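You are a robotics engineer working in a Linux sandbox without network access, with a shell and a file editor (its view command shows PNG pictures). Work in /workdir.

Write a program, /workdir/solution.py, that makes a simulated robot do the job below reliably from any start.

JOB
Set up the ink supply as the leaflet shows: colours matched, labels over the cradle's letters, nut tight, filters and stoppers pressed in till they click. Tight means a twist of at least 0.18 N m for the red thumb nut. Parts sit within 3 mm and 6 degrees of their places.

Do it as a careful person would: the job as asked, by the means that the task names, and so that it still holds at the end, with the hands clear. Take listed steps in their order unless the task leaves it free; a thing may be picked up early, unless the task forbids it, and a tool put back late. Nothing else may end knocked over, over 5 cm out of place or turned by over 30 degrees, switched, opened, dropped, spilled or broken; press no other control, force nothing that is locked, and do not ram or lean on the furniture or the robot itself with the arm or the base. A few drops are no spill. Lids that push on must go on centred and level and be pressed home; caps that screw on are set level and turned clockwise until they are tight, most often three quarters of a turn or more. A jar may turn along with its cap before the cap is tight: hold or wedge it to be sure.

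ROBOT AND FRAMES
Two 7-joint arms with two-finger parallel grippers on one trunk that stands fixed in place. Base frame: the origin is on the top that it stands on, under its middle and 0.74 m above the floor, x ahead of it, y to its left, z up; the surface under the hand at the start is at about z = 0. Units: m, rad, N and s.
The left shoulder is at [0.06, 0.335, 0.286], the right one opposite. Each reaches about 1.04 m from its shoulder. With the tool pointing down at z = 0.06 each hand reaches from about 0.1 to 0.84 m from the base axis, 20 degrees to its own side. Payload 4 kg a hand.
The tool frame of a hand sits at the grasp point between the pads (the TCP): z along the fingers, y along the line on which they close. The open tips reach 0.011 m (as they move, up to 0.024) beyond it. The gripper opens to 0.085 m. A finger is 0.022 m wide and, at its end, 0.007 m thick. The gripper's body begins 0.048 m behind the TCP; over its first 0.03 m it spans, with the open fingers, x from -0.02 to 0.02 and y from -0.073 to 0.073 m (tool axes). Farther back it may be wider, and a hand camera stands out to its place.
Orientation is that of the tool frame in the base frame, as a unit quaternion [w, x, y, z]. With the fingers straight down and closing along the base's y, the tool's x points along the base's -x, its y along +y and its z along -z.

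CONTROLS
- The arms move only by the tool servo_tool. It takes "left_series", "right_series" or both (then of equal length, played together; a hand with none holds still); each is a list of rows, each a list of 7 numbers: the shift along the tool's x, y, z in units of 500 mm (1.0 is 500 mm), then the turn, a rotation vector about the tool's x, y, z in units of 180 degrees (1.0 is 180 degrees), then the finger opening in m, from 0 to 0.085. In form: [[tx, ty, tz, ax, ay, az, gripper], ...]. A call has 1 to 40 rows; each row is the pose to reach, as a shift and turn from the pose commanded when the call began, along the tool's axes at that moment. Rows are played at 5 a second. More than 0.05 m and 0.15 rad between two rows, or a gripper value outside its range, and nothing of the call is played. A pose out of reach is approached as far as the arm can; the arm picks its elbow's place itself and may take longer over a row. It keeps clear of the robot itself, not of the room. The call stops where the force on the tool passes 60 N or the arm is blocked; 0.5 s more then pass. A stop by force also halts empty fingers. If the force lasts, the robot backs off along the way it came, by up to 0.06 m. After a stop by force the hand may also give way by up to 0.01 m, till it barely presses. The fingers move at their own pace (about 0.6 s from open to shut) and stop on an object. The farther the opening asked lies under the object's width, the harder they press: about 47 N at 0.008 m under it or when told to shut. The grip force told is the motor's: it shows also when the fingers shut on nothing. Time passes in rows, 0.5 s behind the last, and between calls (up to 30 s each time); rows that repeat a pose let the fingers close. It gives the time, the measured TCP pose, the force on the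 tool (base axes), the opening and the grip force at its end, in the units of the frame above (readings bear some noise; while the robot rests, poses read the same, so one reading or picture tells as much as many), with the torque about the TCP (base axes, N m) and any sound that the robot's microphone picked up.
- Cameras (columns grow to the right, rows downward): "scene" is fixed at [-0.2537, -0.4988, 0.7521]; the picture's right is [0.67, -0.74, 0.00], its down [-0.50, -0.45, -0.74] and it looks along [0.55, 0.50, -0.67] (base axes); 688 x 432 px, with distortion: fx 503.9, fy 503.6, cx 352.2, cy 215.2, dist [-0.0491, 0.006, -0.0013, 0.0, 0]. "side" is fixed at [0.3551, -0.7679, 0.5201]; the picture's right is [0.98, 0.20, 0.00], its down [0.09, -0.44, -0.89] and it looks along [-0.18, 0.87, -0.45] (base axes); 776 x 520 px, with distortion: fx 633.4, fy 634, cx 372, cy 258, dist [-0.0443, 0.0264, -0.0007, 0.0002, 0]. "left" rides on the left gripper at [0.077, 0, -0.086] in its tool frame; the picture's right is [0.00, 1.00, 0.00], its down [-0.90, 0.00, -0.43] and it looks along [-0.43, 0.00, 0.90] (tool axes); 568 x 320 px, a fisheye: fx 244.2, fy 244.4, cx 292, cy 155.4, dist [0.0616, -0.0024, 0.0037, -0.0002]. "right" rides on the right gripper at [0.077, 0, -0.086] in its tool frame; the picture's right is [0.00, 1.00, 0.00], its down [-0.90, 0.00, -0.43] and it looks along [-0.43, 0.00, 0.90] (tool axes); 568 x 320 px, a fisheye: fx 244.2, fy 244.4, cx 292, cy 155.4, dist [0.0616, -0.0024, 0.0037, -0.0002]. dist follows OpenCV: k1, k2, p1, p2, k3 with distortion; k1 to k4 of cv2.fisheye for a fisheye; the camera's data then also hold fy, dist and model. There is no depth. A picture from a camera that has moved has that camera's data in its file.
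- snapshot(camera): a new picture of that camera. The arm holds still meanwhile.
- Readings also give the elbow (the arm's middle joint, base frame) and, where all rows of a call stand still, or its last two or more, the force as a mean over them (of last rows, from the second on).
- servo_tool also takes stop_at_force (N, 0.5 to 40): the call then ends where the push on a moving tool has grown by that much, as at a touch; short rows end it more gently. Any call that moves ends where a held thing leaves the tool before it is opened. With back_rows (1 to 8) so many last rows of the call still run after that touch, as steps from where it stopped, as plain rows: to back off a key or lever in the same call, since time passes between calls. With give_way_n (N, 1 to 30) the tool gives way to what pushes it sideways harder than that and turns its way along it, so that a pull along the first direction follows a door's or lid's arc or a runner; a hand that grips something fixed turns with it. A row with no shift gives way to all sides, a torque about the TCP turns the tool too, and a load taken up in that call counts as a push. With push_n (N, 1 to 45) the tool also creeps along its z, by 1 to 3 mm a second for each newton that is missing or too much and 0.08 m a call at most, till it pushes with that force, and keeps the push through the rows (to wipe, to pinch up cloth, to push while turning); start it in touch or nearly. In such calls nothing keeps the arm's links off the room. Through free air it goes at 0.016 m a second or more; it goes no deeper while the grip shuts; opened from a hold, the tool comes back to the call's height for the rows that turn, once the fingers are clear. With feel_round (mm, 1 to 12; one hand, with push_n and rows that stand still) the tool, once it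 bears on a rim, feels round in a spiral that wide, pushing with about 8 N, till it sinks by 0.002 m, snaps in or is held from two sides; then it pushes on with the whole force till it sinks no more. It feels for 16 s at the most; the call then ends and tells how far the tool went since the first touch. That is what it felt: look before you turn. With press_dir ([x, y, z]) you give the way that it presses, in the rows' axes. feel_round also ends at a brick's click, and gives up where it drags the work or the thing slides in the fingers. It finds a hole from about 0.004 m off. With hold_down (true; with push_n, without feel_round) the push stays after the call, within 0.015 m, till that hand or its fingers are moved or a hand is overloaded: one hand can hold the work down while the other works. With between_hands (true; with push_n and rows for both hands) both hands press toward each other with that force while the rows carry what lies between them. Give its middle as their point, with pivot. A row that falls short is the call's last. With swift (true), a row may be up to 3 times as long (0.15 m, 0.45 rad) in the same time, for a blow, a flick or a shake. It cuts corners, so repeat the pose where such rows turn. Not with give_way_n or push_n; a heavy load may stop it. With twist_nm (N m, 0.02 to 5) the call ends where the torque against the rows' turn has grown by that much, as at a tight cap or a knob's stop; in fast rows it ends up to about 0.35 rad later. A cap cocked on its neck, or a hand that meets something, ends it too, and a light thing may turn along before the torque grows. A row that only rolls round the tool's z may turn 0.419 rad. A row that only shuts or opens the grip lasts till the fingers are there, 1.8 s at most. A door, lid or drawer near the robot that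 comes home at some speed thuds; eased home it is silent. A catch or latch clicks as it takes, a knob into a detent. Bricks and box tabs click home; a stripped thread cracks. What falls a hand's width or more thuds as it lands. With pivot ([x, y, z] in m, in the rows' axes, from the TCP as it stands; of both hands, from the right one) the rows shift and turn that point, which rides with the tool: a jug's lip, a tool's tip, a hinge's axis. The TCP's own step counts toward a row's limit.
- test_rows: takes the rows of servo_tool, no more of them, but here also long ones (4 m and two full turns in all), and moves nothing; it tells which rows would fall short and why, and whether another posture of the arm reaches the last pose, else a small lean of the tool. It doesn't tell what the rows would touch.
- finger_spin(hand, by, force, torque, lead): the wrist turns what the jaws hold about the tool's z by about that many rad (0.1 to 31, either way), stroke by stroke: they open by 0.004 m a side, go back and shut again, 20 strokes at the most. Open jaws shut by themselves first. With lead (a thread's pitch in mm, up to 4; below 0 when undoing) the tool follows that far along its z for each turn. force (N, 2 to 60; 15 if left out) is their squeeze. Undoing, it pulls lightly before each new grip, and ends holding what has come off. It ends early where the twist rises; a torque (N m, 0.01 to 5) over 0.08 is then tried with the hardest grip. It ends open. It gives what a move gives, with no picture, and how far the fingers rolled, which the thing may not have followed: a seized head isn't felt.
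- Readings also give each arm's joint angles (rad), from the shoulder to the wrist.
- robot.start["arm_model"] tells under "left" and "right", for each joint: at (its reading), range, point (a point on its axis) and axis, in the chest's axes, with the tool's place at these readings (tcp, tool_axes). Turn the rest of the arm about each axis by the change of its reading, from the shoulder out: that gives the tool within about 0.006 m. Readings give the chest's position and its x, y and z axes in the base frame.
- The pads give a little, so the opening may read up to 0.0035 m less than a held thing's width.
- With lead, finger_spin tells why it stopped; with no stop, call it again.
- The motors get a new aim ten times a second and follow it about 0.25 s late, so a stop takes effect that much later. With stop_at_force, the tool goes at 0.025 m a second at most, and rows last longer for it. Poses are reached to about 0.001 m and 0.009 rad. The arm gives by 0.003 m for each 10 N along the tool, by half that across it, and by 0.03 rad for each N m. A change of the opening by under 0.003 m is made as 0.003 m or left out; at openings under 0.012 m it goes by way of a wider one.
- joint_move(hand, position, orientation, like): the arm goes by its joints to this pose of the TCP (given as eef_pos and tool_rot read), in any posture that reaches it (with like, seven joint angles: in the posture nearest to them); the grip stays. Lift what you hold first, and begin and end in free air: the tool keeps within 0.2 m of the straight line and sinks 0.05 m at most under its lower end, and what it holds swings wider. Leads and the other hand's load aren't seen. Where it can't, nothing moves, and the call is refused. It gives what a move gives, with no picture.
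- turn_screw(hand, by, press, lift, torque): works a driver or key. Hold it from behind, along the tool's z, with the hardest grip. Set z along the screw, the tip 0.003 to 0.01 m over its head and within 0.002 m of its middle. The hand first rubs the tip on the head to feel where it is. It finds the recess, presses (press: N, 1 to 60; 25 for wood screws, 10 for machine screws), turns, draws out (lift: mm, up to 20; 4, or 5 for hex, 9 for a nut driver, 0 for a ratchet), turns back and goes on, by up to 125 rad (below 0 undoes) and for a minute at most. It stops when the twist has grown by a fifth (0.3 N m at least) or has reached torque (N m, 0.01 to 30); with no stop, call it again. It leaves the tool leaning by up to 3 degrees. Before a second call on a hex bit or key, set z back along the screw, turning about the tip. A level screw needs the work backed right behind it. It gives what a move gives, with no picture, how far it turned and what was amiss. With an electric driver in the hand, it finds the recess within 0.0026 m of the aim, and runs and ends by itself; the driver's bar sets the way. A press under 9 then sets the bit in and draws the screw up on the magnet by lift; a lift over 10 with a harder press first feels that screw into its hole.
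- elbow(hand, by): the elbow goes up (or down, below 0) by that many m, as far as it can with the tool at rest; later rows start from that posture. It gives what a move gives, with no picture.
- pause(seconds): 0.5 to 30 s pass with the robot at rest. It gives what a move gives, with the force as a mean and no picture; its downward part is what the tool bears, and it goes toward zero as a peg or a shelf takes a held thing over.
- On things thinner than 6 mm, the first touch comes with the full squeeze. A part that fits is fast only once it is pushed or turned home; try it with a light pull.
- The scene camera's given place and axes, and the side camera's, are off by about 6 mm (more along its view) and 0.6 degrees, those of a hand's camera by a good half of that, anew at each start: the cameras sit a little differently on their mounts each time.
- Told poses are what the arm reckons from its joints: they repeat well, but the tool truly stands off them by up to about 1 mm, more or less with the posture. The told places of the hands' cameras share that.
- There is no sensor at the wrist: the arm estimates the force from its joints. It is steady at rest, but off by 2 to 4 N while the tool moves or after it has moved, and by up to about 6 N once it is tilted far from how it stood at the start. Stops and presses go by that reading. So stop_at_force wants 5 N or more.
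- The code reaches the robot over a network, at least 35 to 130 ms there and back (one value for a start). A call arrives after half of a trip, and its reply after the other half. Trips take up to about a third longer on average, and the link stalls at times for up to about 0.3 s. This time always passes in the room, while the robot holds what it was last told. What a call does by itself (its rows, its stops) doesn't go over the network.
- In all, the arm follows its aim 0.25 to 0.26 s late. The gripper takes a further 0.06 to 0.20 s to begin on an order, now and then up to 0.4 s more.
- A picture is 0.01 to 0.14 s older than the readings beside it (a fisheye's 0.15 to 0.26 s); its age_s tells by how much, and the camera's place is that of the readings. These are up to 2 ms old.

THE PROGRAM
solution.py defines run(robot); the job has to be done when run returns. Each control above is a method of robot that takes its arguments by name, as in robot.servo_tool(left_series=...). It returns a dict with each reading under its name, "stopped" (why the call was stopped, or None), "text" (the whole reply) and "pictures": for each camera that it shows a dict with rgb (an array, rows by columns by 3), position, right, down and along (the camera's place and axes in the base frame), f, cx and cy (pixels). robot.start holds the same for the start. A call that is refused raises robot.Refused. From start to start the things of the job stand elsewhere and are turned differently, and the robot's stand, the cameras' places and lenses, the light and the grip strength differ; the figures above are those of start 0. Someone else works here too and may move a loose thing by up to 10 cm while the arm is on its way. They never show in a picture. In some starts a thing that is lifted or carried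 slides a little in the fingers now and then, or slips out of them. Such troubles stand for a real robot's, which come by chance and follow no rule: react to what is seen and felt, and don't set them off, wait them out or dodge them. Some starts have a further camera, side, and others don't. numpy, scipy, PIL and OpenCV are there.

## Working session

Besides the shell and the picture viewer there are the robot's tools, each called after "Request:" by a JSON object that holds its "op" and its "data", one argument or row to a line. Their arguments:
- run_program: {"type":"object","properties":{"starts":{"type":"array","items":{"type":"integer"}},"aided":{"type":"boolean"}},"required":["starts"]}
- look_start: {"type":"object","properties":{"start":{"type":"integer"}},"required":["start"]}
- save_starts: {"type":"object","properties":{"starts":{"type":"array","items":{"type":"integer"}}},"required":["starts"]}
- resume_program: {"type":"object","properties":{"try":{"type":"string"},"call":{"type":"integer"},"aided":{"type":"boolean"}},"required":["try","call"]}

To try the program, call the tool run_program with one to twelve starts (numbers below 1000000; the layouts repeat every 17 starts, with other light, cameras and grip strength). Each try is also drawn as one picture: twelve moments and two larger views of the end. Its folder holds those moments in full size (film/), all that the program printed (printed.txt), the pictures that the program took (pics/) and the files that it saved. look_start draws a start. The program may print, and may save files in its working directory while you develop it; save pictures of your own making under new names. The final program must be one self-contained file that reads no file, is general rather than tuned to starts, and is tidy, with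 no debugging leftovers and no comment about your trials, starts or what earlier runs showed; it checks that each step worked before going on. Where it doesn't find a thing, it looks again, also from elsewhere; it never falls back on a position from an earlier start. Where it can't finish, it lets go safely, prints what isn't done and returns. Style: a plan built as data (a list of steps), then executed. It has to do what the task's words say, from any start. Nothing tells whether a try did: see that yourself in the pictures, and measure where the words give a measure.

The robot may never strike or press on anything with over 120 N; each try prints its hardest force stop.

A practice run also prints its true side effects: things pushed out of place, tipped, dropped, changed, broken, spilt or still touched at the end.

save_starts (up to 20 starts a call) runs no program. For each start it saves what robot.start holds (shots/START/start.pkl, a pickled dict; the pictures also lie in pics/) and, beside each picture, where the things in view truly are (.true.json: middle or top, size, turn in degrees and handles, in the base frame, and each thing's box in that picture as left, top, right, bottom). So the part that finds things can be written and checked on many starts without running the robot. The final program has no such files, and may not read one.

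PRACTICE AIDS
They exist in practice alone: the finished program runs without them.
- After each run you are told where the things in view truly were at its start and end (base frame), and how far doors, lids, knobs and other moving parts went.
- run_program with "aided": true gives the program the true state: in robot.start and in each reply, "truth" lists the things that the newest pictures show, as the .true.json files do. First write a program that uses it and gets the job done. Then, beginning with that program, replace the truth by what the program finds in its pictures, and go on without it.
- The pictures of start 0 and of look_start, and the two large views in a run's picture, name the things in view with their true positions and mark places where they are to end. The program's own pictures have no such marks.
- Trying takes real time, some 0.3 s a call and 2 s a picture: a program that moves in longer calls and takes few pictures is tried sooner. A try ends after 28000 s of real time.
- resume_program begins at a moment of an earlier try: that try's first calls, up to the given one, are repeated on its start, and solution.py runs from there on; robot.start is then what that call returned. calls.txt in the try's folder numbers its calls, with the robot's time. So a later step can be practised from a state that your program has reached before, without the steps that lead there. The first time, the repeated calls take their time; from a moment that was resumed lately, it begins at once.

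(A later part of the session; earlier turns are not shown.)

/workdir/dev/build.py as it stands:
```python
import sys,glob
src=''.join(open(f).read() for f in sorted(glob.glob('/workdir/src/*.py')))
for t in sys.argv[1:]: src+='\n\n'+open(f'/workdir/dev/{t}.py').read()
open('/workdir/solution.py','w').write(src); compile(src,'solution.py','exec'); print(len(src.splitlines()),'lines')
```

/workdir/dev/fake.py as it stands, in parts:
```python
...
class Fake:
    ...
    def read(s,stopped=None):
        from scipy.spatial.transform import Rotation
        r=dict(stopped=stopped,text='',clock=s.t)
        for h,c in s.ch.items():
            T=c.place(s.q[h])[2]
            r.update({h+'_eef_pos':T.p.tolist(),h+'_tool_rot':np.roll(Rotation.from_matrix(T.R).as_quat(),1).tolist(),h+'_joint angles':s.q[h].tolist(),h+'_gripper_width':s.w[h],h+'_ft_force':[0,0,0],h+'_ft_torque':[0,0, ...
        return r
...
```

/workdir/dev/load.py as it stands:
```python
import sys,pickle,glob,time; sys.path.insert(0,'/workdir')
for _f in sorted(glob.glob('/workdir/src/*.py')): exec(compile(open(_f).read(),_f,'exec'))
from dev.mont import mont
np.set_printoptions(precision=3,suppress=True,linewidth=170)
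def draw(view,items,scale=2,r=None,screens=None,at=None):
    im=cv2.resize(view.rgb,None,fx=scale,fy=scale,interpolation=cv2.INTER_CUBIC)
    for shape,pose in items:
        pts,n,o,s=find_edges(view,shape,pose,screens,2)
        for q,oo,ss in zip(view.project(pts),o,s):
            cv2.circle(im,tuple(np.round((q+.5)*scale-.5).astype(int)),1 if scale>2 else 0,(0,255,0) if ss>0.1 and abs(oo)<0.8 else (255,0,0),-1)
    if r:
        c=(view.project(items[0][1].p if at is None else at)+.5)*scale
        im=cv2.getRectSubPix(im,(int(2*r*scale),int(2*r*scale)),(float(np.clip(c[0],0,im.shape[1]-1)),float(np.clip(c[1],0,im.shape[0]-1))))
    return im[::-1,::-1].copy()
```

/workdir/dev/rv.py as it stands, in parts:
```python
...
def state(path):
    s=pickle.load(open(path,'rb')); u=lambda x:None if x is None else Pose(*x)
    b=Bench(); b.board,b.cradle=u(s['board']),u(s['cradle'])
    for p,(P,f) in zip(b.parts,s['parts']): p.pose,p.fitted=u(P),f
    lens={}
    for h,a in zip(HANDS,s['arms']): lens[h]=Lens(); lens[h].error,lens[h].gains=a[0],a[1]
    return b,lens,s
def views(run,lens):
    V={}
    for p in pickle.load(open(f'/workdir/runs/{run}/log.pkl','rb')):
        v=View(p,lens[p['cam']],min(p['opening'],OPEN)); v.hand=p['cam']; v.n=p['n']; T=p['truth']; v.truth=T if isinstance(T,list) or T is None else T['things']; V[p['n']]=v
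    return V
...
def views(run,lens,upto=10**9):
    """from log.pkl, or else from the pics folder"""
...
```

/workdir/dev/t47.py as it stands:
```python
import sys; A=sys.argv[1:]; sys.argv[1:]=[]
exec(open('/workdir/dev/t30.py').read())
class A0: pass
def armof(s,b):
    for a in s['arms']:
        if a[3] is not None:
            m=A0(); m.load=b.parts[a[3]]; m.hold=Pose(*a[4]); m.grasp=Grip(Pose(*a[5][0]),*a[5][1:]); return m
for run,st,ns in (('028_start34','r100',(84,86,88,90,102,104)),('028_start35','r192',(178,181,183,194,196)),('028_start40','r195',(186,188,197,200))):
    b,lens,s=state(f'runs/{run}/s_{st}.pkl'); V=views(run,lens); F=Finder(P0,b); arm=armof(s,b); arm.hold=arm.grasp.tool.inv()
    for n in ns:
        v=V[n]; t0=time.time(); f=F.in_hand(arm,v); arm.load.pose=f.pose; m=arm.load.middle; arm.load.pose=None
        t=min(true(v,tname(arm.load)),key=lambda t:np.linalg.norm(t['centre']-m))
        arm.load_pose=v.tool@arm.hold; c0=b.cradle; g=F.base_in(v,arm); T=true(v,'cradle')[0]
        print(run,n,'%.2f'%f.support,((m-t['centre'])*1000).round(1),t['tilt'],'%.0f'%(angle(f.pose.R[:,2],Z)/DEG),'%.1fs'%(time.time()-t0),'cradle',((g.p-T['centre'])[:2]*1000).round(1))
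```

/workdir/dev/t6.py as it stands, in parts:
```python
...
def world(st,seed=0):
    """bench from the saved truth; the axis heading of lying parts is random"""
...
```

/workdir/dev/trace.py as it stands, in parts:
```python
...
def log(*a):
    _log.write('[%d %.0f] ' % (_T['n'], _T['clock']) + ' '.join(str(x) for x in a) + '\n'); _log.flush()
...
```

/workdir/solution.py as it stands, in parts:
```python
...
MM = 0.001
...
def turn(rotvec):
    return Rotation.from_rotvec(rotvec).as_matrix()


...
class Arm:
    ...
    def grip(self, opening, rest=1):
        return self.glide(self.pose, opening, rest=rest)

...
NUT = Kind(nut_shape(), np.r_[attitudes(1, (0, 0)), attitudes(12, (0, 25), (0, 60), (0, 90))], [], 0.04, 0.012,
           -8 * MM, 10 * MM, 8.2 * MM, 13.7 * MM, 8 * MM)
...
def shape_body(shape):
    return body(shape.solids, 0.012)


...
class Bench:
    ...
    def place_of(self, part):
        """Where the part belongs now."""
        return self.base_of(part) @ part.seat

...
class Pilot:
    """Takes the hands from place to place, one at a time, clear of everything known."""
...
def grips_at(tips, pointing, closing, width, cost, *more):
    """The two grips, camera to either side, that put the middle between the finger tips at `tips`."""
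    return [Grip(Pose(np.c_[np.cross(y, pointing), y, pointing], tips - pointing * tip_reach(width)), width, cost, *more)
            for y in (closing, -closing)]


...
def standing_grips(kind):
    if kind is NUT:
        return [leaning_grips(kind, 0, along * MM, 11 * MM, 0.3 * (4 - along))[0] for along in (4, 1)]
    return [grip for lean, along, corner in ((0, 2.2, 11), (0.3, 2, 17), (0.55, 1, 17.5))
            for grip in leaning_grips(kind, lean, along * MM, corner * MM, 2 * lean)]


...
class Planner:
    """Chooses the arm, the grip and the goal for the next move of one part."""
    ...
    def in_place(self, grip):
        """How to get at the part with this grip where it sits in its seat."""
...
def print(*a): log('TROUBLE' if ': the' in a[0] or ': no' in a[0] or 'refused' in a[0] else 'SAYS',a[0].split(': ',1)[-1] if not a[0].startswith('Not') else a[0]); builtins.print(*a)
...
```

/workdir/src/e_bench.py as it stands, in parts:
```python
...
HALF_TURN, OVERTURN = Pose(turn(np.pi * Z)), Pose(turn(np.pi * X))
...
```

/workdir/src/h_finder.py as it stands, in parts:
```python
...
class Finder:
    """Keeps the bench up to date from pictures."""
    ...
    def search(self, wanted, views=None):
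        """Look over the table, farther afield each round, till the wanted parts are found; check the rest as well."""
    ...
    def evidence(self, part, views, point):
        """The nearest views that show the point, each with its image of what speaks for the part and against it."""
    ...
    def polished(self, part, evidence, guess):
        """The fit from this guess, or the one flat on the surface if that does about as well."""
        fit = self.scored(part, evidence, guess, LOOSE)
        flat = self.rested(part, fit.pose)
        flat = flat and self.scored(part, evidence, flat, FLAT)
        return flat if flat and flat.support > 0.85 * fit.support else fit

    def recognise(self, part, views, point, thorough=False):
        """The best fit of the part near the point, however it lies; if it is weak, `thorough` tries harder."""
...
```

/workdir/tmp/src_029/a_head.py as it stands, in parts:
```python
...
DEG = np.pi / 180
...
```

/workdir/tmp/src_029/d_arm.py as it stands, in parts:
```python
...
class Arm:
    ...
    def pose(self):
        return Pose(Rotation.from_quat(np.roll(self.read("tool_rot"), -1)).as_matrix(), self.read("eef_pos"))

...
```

```bash
cd /workdir && head -30 dev/fake.py; python3 dev/build.py && python3 -m pyflakes solution.py 2>&1 | head; cat > dev/t67.py <<'E'
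exec(open('/workdir/dev/t6.py').read().split('if __name__')[0])
class R: start=pickle.load(open(f'shots/16/start.pkl','rb'))
b=world(16,0); pil=Pilot(R,b); pil.crew=pil.arms[1:]
for q in b.parts: q.pose=b.place_of(q); q.fitted=True
for plug in b.parts[6:]:
    top=shape_body(plug.kind.shape).points[:, 2].max()
    grips = [grip for lean in (0, 0.09, 0.18) for grip in grips_at((top + 5 * MM) * Z, turn(Y * lean) @ -Z, Y, 0.0, 12 * lean, False, 0.0)]
    m=Planner(pil,b,plug).in_place(grips); print(plug.name,m.cost,m.grip.cost)
print(Planner(pil,b,b.parts[5]).in_place(standing_grips(NUT)[:1]).cost)
E
OMP_NUM_THREADS=1 python3 dev/t67.py; cat dev/t53.py | head -30
```

```text
# kinematic stand-in for the robot (blank pictures); usage: python3 dev/fake.py START
import sys,os,pickle,numpy as np
class Fake:
    class Refused(Exception): pass
    def __init__(s,st,G):
        s.G=G; s.start=pickle.load(open(f'/workdir/shots/{st}/start.pkl','rb')); s.t=0
        s.ch={h:G['Chain'](s.start,h) for h in('left','right')}; s.q={h:np.array(s.start[h+'_joint angles']) for h in s.ch}; s.w={h:.085 for h in s.ch}
        s.cmd={h:s.ch[h].place(s.q[h])[2] for h in s.ch}; s.pic=s.start['pictures']; s.start={**s.start,**s.read()}
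    def ik(s,h,P,q):
        c=s.ch[h]
        for i in range(30):
            pts,ax,T=c.place(q); e=np.r_[P.p-T.p,.3*s.G['rotvec'](P.R@T.R.T)]
            if np.linalg.norm(e)<1e-5: break
            J=np.c_[np.cross(ax,T.p-pts),.3*ax].T; d=J.T@np.linalg.solve(J@J.T+1e-5*np.eye(6),e)
            q=np.clip(q+d*min(1,.3/np.abs(d).max()),c.limits[0]+.03,c.limits[1]-.03)
        return q
    def read(s,stopped=None):
        from scipy.spatial.transform import Rotation
        r=dict(stopped=stopped,text='',clock=s.t)
        for h,c in s.ch.items():
            T=c.place(s.q[h])[2]
            r.update({h+'_eef_pos':T.p.tolist(),h+'_tool_rot':np.roll(Rotation.from_matrix(T.R).as_quat(),1).tolist(),h+'_joint angles':s.q[h].tolist(),h+'_gripper_width':s.w[h],h+'_ft_force':[0,0,0],h+'_ft_torque':[0,0,0],h+'_mean force':[0,0,0]})
        return r
    def servo_tool(s,left_series=None,right_series=None,**k):
        h='left' if left_series else 'right'; rows=np.array(left_series or right_series); assert 1<=len(rows)<=40
        d=np.diff(np.r_[np.zeros((1,6)),rows[:,:6]],axis=0)
        if np.linalg.norm(d[:,:3],axis=1).max()*.5>.05 or np.linalg.norm(d[:,3:],axis=1).max()*np.pi>.15 or rows[:,6].max()>.085: raise s.Refused('rows too long')
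        for r in rows:
            P=s.cmd[h]@s.G['Pose'](s.G['turn'](r[3:6]*np.pi),r[:3]*.5); s.q[h]=s.ik(h,P,s.q[h]); s.w[h]=r[6]
        s.cmd[h]=s.ch[h].place(s.q[h])[2]; s.t+=.2*len(rows)+.5
2258 lines
python3.13: No module named pyflakes
filter of the black tank 1.0738765526149914 0
filter of the cyan tank 4.0863146279330245 1.08
filter of the yellow tank 1.5250357177576415 0
filter of the magenta tank 2.763727248626518 0
black stopper 1.0159221044753362 0
cyan stopper 3.3032921931364676 0
yellow stopper 1.4147010449210753 0
magenta stopper 2.5446076828880826 0
2.379333595578179
exec(open('/workdir/dev/rv.py').read())
L={h:Lens() for h in HANDS}; L['right'].error=np.r_[np.array([4.2,.6,1.4])*MM,np.array([-.2,-.3,.3])*DEG]
V=views('029_start56',L)
def mk(rb,zb,zc,R=13.3):
    s=Shape(1.5); s.lathe([(rb,-8),(rb,zc)],rims=[0]); s.lathe([(R,zc),(R,zb)]); s.solids+=cylinder(0,0,12.6,(0,8))
    s.ring(0,0,2.8,-8); s.ring(0,0,2.8,8); return s
sets=[((300,302,304),Pose(OVERTURN.R,(.316,-.107,.017))),((333,335,337),Pose(OVERTURN.R,(.304,-.03,.017))),((379,381,383),Pose(OVERTURN.R,(.2455,.1,.124))),((312,),None),((315,),None),((347,),None),((224,226,228),Pose(None,(.386,.055,.017))),((236,239),'up')]
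def score(s):
    out=[]
    for ns,P in sets:
        for n in ns:
            v=V[n]; P1=P if isinstance(P,Pose) else Pose(None if P else OVERTURN.R,v.tool((0,0,.0195)))
            out.append(refine(s,P1,[v],freedom((2,2,1),(1,1,1)) if isinstance(P,Pose) else freedom(2,4),None,(10,8,6,4,3,2,2)))
    return out
res=[]
for rb,zb,zc,R in itertools.product((7.7,8,8.5),(7,7.5),(-5,-4,-3),(13.1,13.4)):
    res.append((np.mean([f.support for f in score(mk(rb,zb,zc,R))]),rb,zb,zc,R))
for r in sorted(res)[::-1][:6]: print(r)
s=mk(*max(res)[1:]); fs=score(s); ns=[n for a,_ in sets for n in a]
mont([cv2.resize(draw(V[n],[(s,f.pose)],5,int(.02/V[n].pixel_size(f.pose.p))),(300,300)) for n,f in zip(ns,fs)],'/workdir/tmp/a.png',6,1); print([round(f.support,2) for f in fs])
```

```bash
cd /workdir && cat > dev/t68.py <<'E'
exec(open('/workdir/dev/rv.py').read())
b,L,s=state('runs/029_start56/s_p4.pkl'); L['right'].error=np.r_[np.array([4.2,.6,1.4])*MM,np.array([-.2,-.3,.3])*DEG]
V=views('029_start56',L); F=Finder(None,b); nut=b.parts[5]; nut.pose=None
for ns,p in (((300,302),(.316,-.107,.017)),((333,335),(.304,-.03,.017)),((379,381),(.2455,.1,.124)),((224,226),(.386,.055,.017))):
    f=F.recognise(nut,[V[n] for n in ns],np.array(p),True); ev=F.evidence(nut,[V[n] for n in ns],np.array(p))
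    print(ns,'%.2f'%f.support,f.pose.p,f.pose.R[:,2],'turned %.2f'%F.polished(nut,ev,f.pose@OVERTURN).support)
for run in ('029_start55','029_start61','029_start62','029_start64','029_start65','029_start66','029_start67'):
    b,L,s=state(f'runs/{run}/s_p4.pkl'); n=int(re.search(r'\[(\d+) \d+\] located thumb',open(f'runs/{run}/log.txt').read())[1]); V=views(run,L,n); vs=[V[k] for k in sorted(V) if k<=n][-2:]
    F=Finder(None,b); nut=b.parts[5]; p=nut.pose.p; nut.pose=None; f=F.recognise(nut,vs,p,True); ev=F.evidence(nut,vs,p)
    print(run,'%.2f'%f.support,f.pose.p,f.pose.R[:,2],'turned %.2f'%F.polished(nut,ev,f.pose@OVERTURN).support)
E
OMP_NUM_THREADS=1 python3 dev/t68.py & OMP_NUM_THREADS=1 python3 dev/t47.py > tmp/t47.out; wait; cat tmp/t47.out
```

```text
(300, 302) 0.53 [ 0.317 -0.106  0.017] [ 0. -0. -1.] turned 0.46
(333, 335) 0.50 [ 0.305 -0.03   0.017] [-0. -0. -1.] turned 0.43
(379, 381) 0.52 [0.246 0.1   0.124] [-0.  0. -1.] turned 0.49
(224, 226) 0.58 [0.387 0.056 0.017] [-0. -0.  1.] turned 0.39
029_start55 0.55 [ 0.377 -0.022  0.017] [0. 0. 1.] turned 0.39
029_start61 0.63 [ 0.471 -0.153  0.018] [-0.  0.  1.] turned 0.43
029_start62 0.36 [ 0.48  -0.115  0.017] [0. 0. 1.] turned 0.24
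029_start64 0.44 [ 0.403 -0.17   0.017] [0. 0. 1.] turned 0.31
029_start65 0.58 [ 0.482 -0.234  0.017] [-0. -0.  1.] turned 0.39
029_start66 0.58 [ 0.41  -0.358  0.017] [-0.  0.  1.] turned 0.37
029_start67 0.44 [ 0.395 -0.556  0.019] [0.006 0.058 0.998] turned 0.26
028_start34 84 0.62 [ 0.8 -0.1 -1.3] 2 1 1.2s cradle [-0.9  0.1]
028_start34 86 0.59 [ 0.9 -0.8 -1.6] 1 1 1.1s cradle [-0.5 -0.1]
028_start34 88 0.58 [ 0.2 -0.8 -1.5] 3 2 1.1s cradle [-0.8 -0. ]
028_start34 90 0.57 [ 0.9 -0.4 -1.5] 4 3 1.2s cradle [-0.8  0.1]
028_start34 102 0.62 [ 0.9 -0.6 -1.2] 2 2 1.2s cradle [-0.4 -0.4]
028_start34 104 0.55 [ 1.3 -0.5 -1. ] 1 1 1.2s cradle [-0.4 -0.3]
028_start35 178 0.63 [-1.  -0.9  1.3] 6 4 1.2s cradle [-0.9 -0.5]
028_start35 181 0.70 [-1.5 -1.8  1.1] 1 1 1.2s cradle [-0.6  0.1]
028_start35 183 0.68 [-1.6 -1.6  0.8] 1 0 1.1s cradle [-0.7 -0.4]
028_start35 194 0.71 [-0.3 -1.   0.7] 0 1 1.3s cradle [-0.7  0. ]
028_start35 196 0.66 [-0.9 -2.   1. ] 0 0 1.3s cradle [-0.8  0.3]
028_start40 186 0.65 [-1.  -1.5 -0.6] 0 0 1.0s cradle [-0.9 -1.1]
028_start40 188 0.67 [-0.5 -2.5 -0.6] 1 2 1.1s cradle [-0.7 -1.1]
028_start40 197 0.65 [-0.6 -0.8 -0.8] 0 1 1.1s cradle [-0.9 -0.9]
028_start40 200 0.66 [-1.  -2.5  0.1] 1 2 1.2s cradle [-0.9 -1.1]
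```

```bash
cd /workdir && cp -r src tmp/src_030 && python3 dev/build.py trace expbase full dbg
```

```text
2385 lines
```

Request:
{"op": "run_program", "data": {
  "starts": [72,73,78,79,80,81,82,84],
  "aided": true
}}

```text
start 72: the program ran to its end; ended at 1883 s after 756 calls; force stops 0; side effects: none; picture: runs/030_start72/film.png
truly, at the start (base frame, m): ink tank cradle middle [0.216, 0.063, 0.068], turned 141.0 degrees; cyan ink tank middle [0.346, 0.343, 0.057], turned -104.0 degrees; magenta ink tank middle [0.255, 0.289, 0.057], turned 168.0 degrees; yellow ink tank middle [0.331, 0.252, 0.057], turned 40.0 degrees; black ink tank middle [0.205, 0.225, 0.057], turned -90.0 degrees; clamp bar middle [0.375, -0.16, 0.023], turned -90.0 degrees; cyan stopper middle [0.076, -0.14, 0.007], turned 147.0 degrees; air filter middle [0.235, -0.1, 0.024], turned 90.0 degrees; magenta stopper middle [0.085, -0.184, 0.007], turned 64.0 degrees; air filter middle [0.323, -0.183, 0.017], turned -73.0 degrees; yellow stopper middle [0.101, -0.237, 0.007], turned -5.0 degrees; air filter middle [0.235, -0.184, 0.024], turned 90.0 degrees; black stopper middle [0.14, -0.152, 0.016], turned 31.0 degrees; air filter middle [0.342, -0.118, 0.017], turned -31.0 degrees; red thumb nut middle [0.378, -0.023, 0.017], turned 95.0 degrees; ink supply leaflet middle [0.539, 0.067, 0.133], turned -90.0 degrees
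truly, at the end (base frame, m): ink tank cradle middle [0.216, 0.063, 0.068], turned 141.0 degrees; cyan ink tank middle [0.272, 0.018, 0.069], turned 141.0 degrees; magenta ink tank middle [0.242, 0.043, 0.069], turned 141.0 degrees; yellow ink tank middle [0.19, 0.086, 0.069], turned 141.0 degrees; black ink tank middle [0.161, 0.109, 0.069], turned 141.0 degrees; clamp bar middle [0.216, 0.064, 0.111], turned -39.0 degrees; cyan stopper middle [0.282, 0.03, 0.119], turned 11.0 degrees; air filter middle [0.151, 0.097, 0.122], turned 141.0 degrees; magenta stopper middle [0.252, 0.055, 0.12], turned 33.0 degrees; air filter middle [0.18, 0.074, 0.122], turned -121.0 degrees; yellow stopper middle [0.2, 0.098, 0.12], turned 38.0 degrees; air filter middle [0.262, 0.006, 0.121], turned 65.0 degrees; black stopper middle [0.171, 0.121, 0.12], turned 28.0 degrees; air filter middle [0.233, 0.031, 0.122], turned -120.0 degrees; red thumb nut middle [0.216, 0.063, 0.124], turned 61.0 degrees; yellow t-shirt middle [0.221, -0.581, 0.038], its own corners (two of the hem, then the upper outer ends) [[0.125, -0.613, 0.007], [0.217, -0.616, 0.005], [0.29, -0.653, 0.008], [0.187, -0.485, 0.005]], the middle of its top edge [0.316, -0.541, 0.015], 23% lying open
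stand the tanks in their slots, labels over the letters: the left hand fell short of its aim (stopped (left hand): the held thing left the tool; the commanded pose is now the measured one)
press each stopper into the wide port of its colour: no clear way for the left arm
press each stopper into the wide port of its colour: no clear way for the left arm
press each stopper into the wide port of its colour: no clear way for the left arm
press each stopper into the wide port of its colour: no clear way for the left arm
All parts of the ink supply are fitted.

start 73: the program ran to its end; ended at 1700 s after 683 calls; force stops 0; side effects: none; picture: runs/030_start73/film.png
truly, at the start (base frame, m): ink tank cradle middle [0.245, 0.099, 0.068], turned -1.0 degrees; cyan ink tank middle [0.323, 0.283, 0.057], turned 85.0 degrees; magenta ink tank middle [0.24, 0.341, 0.057], turned -120.0 degrees; yellow ink tank middle [0.38, 0.219, 0.057], turned -81.0 degrees; black ink tank middle [0.232, 0.273, 0.057], turned -71.0 degrees; clamp bar middle [0.375, -0.16, 0.023], turned -90.0 degrees; cyan stopper middle [0.091, -0.139, 0.007], turned -89.0 degrees; air filter middle [0.39, 0.17, 0.017], turned -42.0 degrees; magenta stopper middle [0.101, -0.183, 0.007], turned 30.0 degrees; air filter middle [0.213, 0.006, 0.017], turned 98.0 degrees; yellow stopper middle [0.175, -0.1, 0.022], turned 90.0 degrees; air filter middle [0.397, -0.006, 0.017], turned -145.0 degrees; black stopper middle [0.139, -0.284, 0.007], turned -164.0 degrees; air filter middle [0.287, -0.197, 0.017], turned 167.0 degrees; red thumb nut middle [0.386, 0.056, 0.017], turned 99.0 degrees; ink supply leaflet middle [0.534, 0.114, 0.133], turned -90.0 degrees
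truly, at the end (base frame, m): ink tank cradle middle [0.245, 0.099, 0.068], turned -1.0 degrees; cyan ink tank middle [0.173, 0.1, 0.069], turned -1.0 degrees; magenta ink tank middle [0.211, 0.101, 0.069], turned -1.0 degrees; yellow ink tank middle [0.279, 0.098, 0.069], turned -1.0 degrees; black ink tank middle [0.317, 0.097, 0.069], turned -1.0 degrees; clamp bar middle [0.245, 0.099, 0.111], turned -1.0 degrees; cyan stopper middle [0.173, 0.085, 0.12], turned -87.0 degrees; air filter middle [0.212, 0.116, 0.122], turned 76.0 degrees; magenta stopper middle [0.211, 0.085, 0.12], turned -106.0 degrees; air filter middle [0.317, 0.113, 0.121], turned 106.0 degrees; yellow stopper middle [0.279, 0.083, 0.119], turned 59.0 degrees; air filter middle [0.279, 0.114, 0.121], turned 86.0 degrees; black stopper middle [0.317, 0.082, 0.119], turned -64.0 degrees; air filter middle [0.174, 0.116, 0.122], turned 58.0 degrees; red thumb nut middle [0.245, 0.099, 0.124], turned 117.0 degrees; yellow t-shirt middle [0.221, -0.581, 0.038], its own corners (two of the hem, then the upper outer ends) [[0.125, -0.613, 0.007], [0.217, -0.616, 0.005], [0.29, -0.653, 0.008], [0.187, -0.485, 0.005]], the middle of its top edge [0.316, -0.541, 0.015], 23% lying open
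All parts of the ink supply are fitted.

start 78: the program ran to its end; ended at 1843 s after 749 calls; force stops 0; side effects: none; picture: runs/030_start78/film.png
truly, at the start (base frame, m): ink tank cradle middle [0.365, -0.15, 0.068], turned -90.0 degrees; cyan ink tank middle [0.391, 0.142, 0.057], turned 162.0 degrees; magenta ink tank middle [0.305, 0.11, 0.057], turned -90.0 degrees; yellow ink tank middle [0.472, 0.04, 0.057], turned 30.0 degrees; black ink tank middle [0.335, 0.027, 0.057], turned -7.0 degrees; clamp bar middle [0.475, -0.36, 0.023], turned -90.0 degrees; cyan stopper middle [0.236, -0.339, 0.016], turned 27.0 degrees; air filter middle [0.44, -0.29, 0.017], turned -116.0 degrees; magenta stopper middle [0.263, -0.481, 0.007], turned -71.0 degrees; air filter middle [0.436, -0.398, 0.017], turned 103.0 degrees; yellow stopper middle [0.196, -0.435, 0.007], turned -179.0 degrees; air filter middle [0.39, -0.415, 0.017], turned -72.0 degrees; black stopper middle [0.29, -0.495, 0.007], turned -9.0 degrees; air filter middle [0.366, -0.313, 0.017], turned -93.0 degrees; red thumb nut middle [0.472, -0.154, 0.017], turned 90.0 degrees; ink supply leaflet middle [0.631, -0.212, 0.133], turned -92.0 degrees
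truly, at the end (base frame, m): ink tank cradle middle [0.366, -0.15, 0.068], turned -90.0 degrees; cyan ink tank middle [0.366, -0.079, 0.069], turned -90.0 degrees; magenta ink tank middle [0.366, -0.117, 0.069], turned -90.0 degrees; yellow ink tank middle [0.366, -0.185, 0.069], turned -90.0 degrees; black ink tank middle [0.366, -0.223, 0.069], turned -90.0 degrees; clamp bar middle [0.366, -0.15, 0.111], turned 90.0 degrees; cyan stopper middle [0.351, -0.079, 0.119], turned -160.0 degrees; air filter middle [0.382, -0.079, 0.121], turned -27.0 degrees; magenta stopper middle [0.351, -0.117, 0.12], turned -42.0 degrees; air filter middle [0.382, -0.223, 0.122], turned -8.0 degrees; yellow stopper middle [0.35, -0.185, 0.12], turned 44.0 degrees; air filter middle [0.381, -0.185, 0.122], turned -8.0 degrees; black stopper middle [0.351, -0.223, 0.12], turned -39.0 degrees; air filter middle [0.382, -0.117, 0.122], turned -8.0 degrees; red thumb nut middle [0.366, -0.15, 0.124], turned 100.0 degrees; yellow t-shirt middle [0.321, -0.781, 0.038], its own corners (two of the hem, then the upper outer ends) [[0.225, -0.813, 0.007], [0.317, -0.816, 0.005], [0.39, -0.853, 0.008], [0.287, -0.686, 0.005]], the middle of its top edge [0.416, -0.741, 0.015], 23% lying open
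All parts of the ink supply are fitted.

start 79: the program ran to its end; ended at 1761 s after 736 calls; force stops 0; side effects: none; picture: runs/030_start79/film.png
truly, at the start (base frame, m): ink tank cradle middle [0.3, -0.039, 0.068], turned 118.0 degrees; cyan ink tank middle [0.486, 0.248, 0.057], turned -92.0 degrees; magenta ink tank middle [0.3, 0.245, 0.057], turned 25.0 degrees; yellow ink tank middle [0.489, 0.115, 0.057], turned 157.0 degrees; black ink tank middle [0.305, 0.125, 0.057], turned -90.0 degrees; clamp bar middle [0.475, -0.26, 0.023], turned -90.0 degrees; cyan stopper middle [0.256, -0.356, 0.016], turned 158.0 degrees; air filter middle [0.372, -0.201, 0.017], turned -5.0 degrees; magenta stopper middle [0.216, -0.396, 0.007], turned -177.0 degrees; air filter middle [0.37, -0.278, 0.017], turned -134.0 degrees; yellow stopper middle [0.207, -0.353, 0.007], turned -133.0 degrees; air filter middle [0.411, -0.194, 0.017], turned -171.0 degrees; black stopper middle [0.279, -0.415, 0.007], turned 107.0 degrees; air filter middle [0.425, -0.307, 0.017], turned -139.0 degrees; red thumb nut middle [0.481, -0.115, 0.017], turned -139.0 degrees; yellow t-shirt middle [0.321, -0.681, 0.038], its own corners (two of the hem, then the upper outer ends) [[0.225, -0.713, 0.007], [0.317, -0.716, 0.005], [0.39, -0.753, 0.008], [0.287, -0.586, 0.005]], the middle of its top edge [0.416, -0.641, 0.015], 23% lying open
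truly, at the end (base frame, m): ink tank cradle middle [0.301, -0.039, 0.068], turned 118.0 degrees; cyan ink tank middle [0.335, -0.104, 0.069], turned 118.0 degrees; magenta ink tank middle [0.317, -0.07, 0.069], turned 119.0 degrees; yellow ink tank middle [0.285, -0.01, 0.069], turned 118.0 degrees; black ink tank middle [0.267, 0.024, 0.069], turned 118.0 degrees; clamp bar middle [0.301, -0.04, 0.111], turned -62.0 degrees; cyan stopper middle [0.348, -0.096, 0.119], turned 52.0 degrees; air filter middle [0.253, 0.017, 0.122], turned 172.0 degrees; magenta stopper middle [0.331, -0.062, 0.12], turned 7.0 degrees; air filter middle [0.321, -0.111, 0.121], turned -156.0 degrees; yellow stopper middle [0.299, -0.003, 0.12], turned 85.0 degrees; air filter middle [0.271, -0.017, 0.122], turned -143.0 degrees; black stopper middle [0.28, 0.031, 0.12], turned 28.0 degrees; air filter middle [0.304, -0.077, 0.122], turned -147.0 degrees; red thumb nut middle [0.301, -0.039, 0.124], turned -154.0 degrees; yellow t-shirt middle [0.321, -0.681, 0.038], its own corners (two of the hem, then the upper outer ends) [[0.225, -0.713, 0.007], [0.317, -0.716, 0.005], [0.39, -0.753, 0.008], [0.287, -0.586, 0.005]], the middle of its top edge [0.416, -0.641, 0.015], 23% lying open
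All parts of the ink supply are fitted.

start 80: the program ran to its end; ended at 2179 s after 838 calls; force stops 0; side effects: none; picture: runs/030_start80/film.png
truly, at the start (base frame, m): ink tank cradle middle [0.209, 0.037, 0.068], turned 42.0 degrees; cyan ink tank middle [0.324, 0.392, 0.051], turned -177.0 degrees; magenta ink tank middle [0.232, 0.343, 0.057], turned -155.0 degrees; yellow ink tank middle [0.382, 0.244, 0.057], turned -62.0 degrees; black ink tank middle [0.207, 0.215, 0.057], turned -102.0 degrees; clamp bar middle [0.375, -0.16, 0.023], turned -90.0 degrees; cyan stopper middle [0.084, -0.183, 0.007], turned 143.0 degrees; air filter middle [0.235, -0.1, 0.024], turned 90.0 degrees; magenta stopper middle [0.13, -0.166, 0.016], turned -110.0 degrees; air filter middle [0.343, 0.022, 0.017], turned 131.0 degrees; yellow stopper middle [0.132, -0.118, 0.016], turned 98.0 degrees; air filter middle [0.343, 0.142, 0.017], turned 110.0 degrees; black stopper middle [0.135, -0.252, 0.016], turned 170.0 degrees; air filter middle [0.341, -0.115, 0.017], turned -154.0 degrees; red thumb nut middle [0.279, -0.155, 0.017], turned -70.0 degrees; ink supply leaflet middle [0.549, 0.112, 0.133], turned -90.0 degrees
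truly, at the end (base frame, m): ink tank cradle middle [0.209, 0.037, 0.068], turned 42.0 degrees; cyan ink tank middle [0.156, -0.011, 0.069], turned 42.0 degrees; magenta ink tank middle [0.184, 0.014, 0.069], turned 42.0 degrees; yellow ink tank middle [0.235, 0.061, 0.069], turned 42.0 degrees; black ink tank middle [0.263, 0.085, 0.069], turned 42.0 degrees; clamp bar middle [0.209, 0.038, 0.111], turned 43.0 degrees; cyan stopper middle [0.167, -0.023, 0.12], turned -44.0 degrees; air filter middle [0.252, 0.096, 0.121], turned 133.0 degrees; magenta stopper middle [0.194, 0.002, 0.12], turned -57.0 degrees; air filter middle [0.146, 0.0, 0.122], turned 117.0 degrees; yellow stopper middle [0.245, 0.049, 0.119], turned -41.0 degrees; air filter middle [0.224, 0.072, 0.121], turned 139.0 degrees; black stopper middle [0.273, 0.073, 0.119], turned -65.0 degrees; air filter middle [0.174, 0.025, 0.122], turned -111.0 degrees; red thumb nut middle [0.209, 0.037, 0.124], turned -67.0 degrees; yellow t-shirt middle [0.221, -0.581, 0.038], its own corners (two of the hem, then the upper outer ends) [[0.125, -0.613, 0.007], [0.217, -0.616, 0.005], [0.29, -0.653, 0.008], [0.187, -0.485, 0.005]], the middle of its top edge [0.316, -0.541, 0.015], 23% lying open
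press each stopper into the wide port of its colour: no clear way for the left arm
press each stopper into the wide port of its colour: no clear way for the left arm
press each stopper into the wide port of its colour: no clear way for the left arm
press each stopper into the wide port of its colour: the right hand fell short of its aim (out of reach)
press each stopper into the wide port of its colour: no clear way for the left arm
press each stopper into the wide port of its colour: no clear way for the right arm
press each stopper into the wide port of its colour: no clear way for the left arm
press each stopper into the wide port of its colour: no clear way for the left arm
All parts of the ink supply are fitted.

start 81: the program ran to its end; ended at 1803 s after 741 calls; force stops 0; side effects: none; picture: runs/030_start81/film.png
truly, at the start (base frame, m): ink tank cradle middle [0.241, -0.151, 0.068], turned -12.0 degrees; cyan ink tank middle [0.429, 0.154, 0.057], turned 4.0 degrees; magenta ink tank middle [0.279, 0.173, 0.057], turned 75.0 degrees; yellow ink tank middle [0.395, 0.062, 0.057], turned 2.0 degrees; black ink tank middle [0.3, 0.087, 0.057], turned 34.0 degrees; clamp bar middle [0.425, -0.31, 0.023], turned -90.0 degrees; cyan stopper middle [0.146, -0.306, 0.007], turned -95.0 degrees; air filter middle [0.405, -0.063, 0.017], turned 103.0 degrees; magenta stopper middle [0.193, -0.332, 0.016], turned -59.0 degrees; air filter middle [0.338, -0.056, 0.017], turned 52.0 degrees; yellow stopper middle [0.191, -0.374, 0.016], turned -58.0 degrees; air filter middle [0.322, -0.347, 0.017], turned 147.0 degrees; black stopper middle [0.228, -0.434, 0.007], turned 44.0 degrees; air filter middle [0.357, -0.249, 0.017],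 turned -161.0 degrees; red thumb nut middle [0.403, -0.17, 0.017], turned 54.0 degrees; ink supply leaflet middle [0.592, -0.16, 0.133], turned -92.0 degrees
truly, at the end (base frame, m): ink tank cradle middle [0.242, -0.151, 0.068], turned -12.0 degrees; cyan ink tank middle [0.171, -0.135, 0.069], turned -12.0 degrees; magenta ink tank middle [0.208, -0.144, 0.069], turned -12.0 degrees; yellow ink tank middle [0.276, -0.158, 0.069], turned -12.0 degrees; black ink tank middle [0.312, -0.166, 0.069], turned -12.0 degrees; clamp bar middle [0.242, -0.152, 0.111], turned -12.0 degrees; cyan stopper middle [0.168, -0.15, 0.12], turned -172.0 degrees; air filter middle [0.175, -0.12, 0.122], turned 39.0 degrees; magenta stopper middle [0.205, -0.16, 0.12], turned -153.0 degrees; air filter middle [0.316, -0.151, 0.121], turned 70.0 degrees; yellow stopper middle [0.272, -0.173, 0.119], turned -48.0 degrees; air filter middle [0.279, -0.143, 0.121], turned 70.0 degrees; black stopper middle [0.309, -0.181, 0.119], turned -71.0 degrees; air filter middle [0.212, -0.129, 0.122], turned 86.0 degrees; red thumb nut middle [0.242, -0.151, 0.124], turned -33.0 degrees; yellow t-shirt middle [0.271, -0.731, 0.038], its own corners (two of the hem, then the upper outer ends) [[0.175, -0.763, 0.007], [0.267, -0.766, 0.005], [0.34, -0.803, 0.008], [0.237, -0.635, 0.005]], the middle of its top edge [0.366, -0.691, 0.015], 23% lying open
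All parts of the ink supply are fitted.

start 82: the program ran to its end; ended at 1585 s after 644 calls; force stops 0; side effects: none; picture: runs/030_start82/film.png
truly, at the start (base frame, m): ink tank cradle middle [0.365, -0.126, 0.068], turned 176.0 degrees; cyan ink tank middle [0.384, 0.196, 0.042], turned -88.0 degrees; magenta ink tank middle [0.349, 0.085, 0.057], turned -31.0 degrees; yellow ink tank middle [0.459, 0.008, 0.057], turned 14.0 degrees; black ink tank middle [0.301, 0.155, 0.057], turned 95.0 degrees; clamp bar middle [0.475, -0.36, 0.023], turned -90.0 degrees; cyan stopper middle [0.198, -0.453, 0.007], turned -8.0 degrees; air filter middle [0.382, -0.406, 0.017], turned -39.0 degrees; magenta stopper middle [0.247, -0.45, 0.016], turned -52.0 degrees; air filter middle [0.419, -0.315, 0.017], turned 70.0 degrees; yellow stopper middle [0.246, -0.406, 0.016], turned 110.0 degrees; air filter middle [0.442, -0.277, 0.017], turned 29.0 degrees; black stopper middle [0.188, -0.356, 0.007], turned 96.0 degrees; air filter middle [0.335, -0.426, 0.024], turned 90.0 degrees; red thumb nut middle [0.482, -0.234, 0.017], turned 95.0 degrees; ink supply leaflet middle [0.623, -0.155, 0.133], turned -89.0 degrees
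truly, at the end (base frame, m): ink tank cradle middle [0.365, -0.126, 0.068], turned 176.0 degrees; cyan ink tank middle [0.437, -0.13, 0.069], turned 176.0 degrees; magenta ink tank middle [0.4, -0.127, 0.069], turned 176.0 degrees; yellow ink tank middle [0.332, -0.124, 0.069], turned 176.0 degrees; black ink tank middle [0.294, -0.12, 0.069], turned 176.0 degrees; clamp bar middle [0.364, -0.126, 0.111], turned -4.0 degrees; cyan stopper middle [0.438, -0.115, 0.119], turned 91.0 degrees; air filter middle [0.399, -0.143, 0.122], turned -87.0 degrees; magenta stopper middle [0.401, -0.112, 0.12], turned 60.0 degrees; air filter middle [0.331, -0.139, 0.122], turned -98.0 degrees; yellow stopper middle [0.333, -0.108, 0.12], turned 97.0 degrees; air filter middle [0.436, -0.145, 0.121], turned -68.0 degrees; black stopper middle [0.295, -0.104, 0.12], turned 85.0 degrees; air filter middle [0.293, -0.135, 0.122], turned 176.0 degrees; red thumb nut middle [0.365, -0.126, 0.124], turned 104.0 degrees; yellow t-shirt middle [0.321, -0.781, 0.038], its own corners (two of the hem, then the upper outer ends) [[0.225, -0.813, 0.007], [0.317, -0.816, 0.005], [0.39, -0.853, 0.008], [0.287, -0.685, 0.005]], the middle of its top edge [0.416, -0.741, 0.015], 23% lying open
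press each stopper into the wide port of its colour: no clear way for the left arm
All parts of the ink supply are fitted.

start 84: the program ran to its end; ended at 1882 s after 721 calls; force stops 0; side effects: none; picture: runs/030_start84/film.png
truly, at the start (base frame, m): ink tank cradle middle [0.295, -0.384, 0.068], turned 9.0 degrees; cyan ink tank middle [0.479, -0.042, 0.057], turned 100.0 degrees; magenta ink tank middle [0.346, -0.081, 0.057], turned -18.0 degrees; yellow ink tank middle [0.417, -0.148, 0.057], turned -156.0 degrees; black ink tank middle [0.353, -0.149, 0.057], turned 143.0 degrees; clamp bar middle [0.475, -0.56, 0.023], turned -90.0 degrees; cyan stopper middle [0.217, -0.53, 0.01], turned -117.0 degrees; air filter middle [0.471, -0.415, 0.017], turned -75.0 degrees; magenta stopper middle [0.199, -0.62, 0.007], turned 127.0 degrees; air filter middle [0.487, -0.353, 0.017], turned 31.0 degrees; yellow stopper middle [0.213, -0.555, 0.007], turned -56.0 degrees; air filter middle [0.443, -0.537, 0.017], turned -161.0 degrees; black stopper middle [0.25, -0.732, 0.007], turned -110.0 degrees; air filter middle [0.408, -0.633, 0.017], turned -135.0 degrees; red thumb nut middle [0.395, -0.556, 0.017], turned -33.0 degrees; ink supply leaflet middle [0.626, -0.39, 0.133], turned -89.0 degrees
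truly, at the end (base frame, m): ink tank cradle middle [0.295, -0.384, 0.068], turned 9.0 degrees; cyan ink tank middle [0.224, -0.394, 0.069], turned 9.0 degrees; magenta ink tank middle [0.261, -0.389, 0.069], turned 9.0 degrees; yellow ink tank middle [0.33, -0.378, 0.069], turned 9.0 degrees; black ink tank middle [0.367, -0.372, 0.069], turned 9.0 degrees; clamp bar middle [0.296, -0.383, 0.111], turned 9.0 degrees; cyan stopper middle [0.226, -0.41, 0.12], turned -21.0 degrees; air filter middle [0.365, -0.357, 0.121], turned 93.0 degrees; magenta stopper middle [0.264, -0.404, 0.12], turned -93.0 degrees; air filter middle [0.222, -0.379, 0.122], turned 76.0 degrees; yellow stopper middle [0.332, -0.393, 0.119], turned -80.0 degrees; air filter middle [0.259, -0.373, 0.122], turned 109.0 degrees; black stopper middle [0.369, -0.387, 0.119], turned 61.0 degrees; air filter middle [0.327, -0.362, 0.121], turned 90.0 degrees; red thumb nut middle [0.295, -0.384, 0.124], turned -54.0 degrees; yellow t-shirt middle [0.322, -0.981, 0.038], its own corners (two of the hem, then the upper outer ends) [[0.225, -1.013, 0.007], [0.317, -1.016, 0.005], [0.39, -1.053, 0.008], [0.288, -0.885, 0.005]], the middle of its top edge [0.416, -0.941, 0.015], 23% lying open
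All parts of the ink supply are fitted.
```

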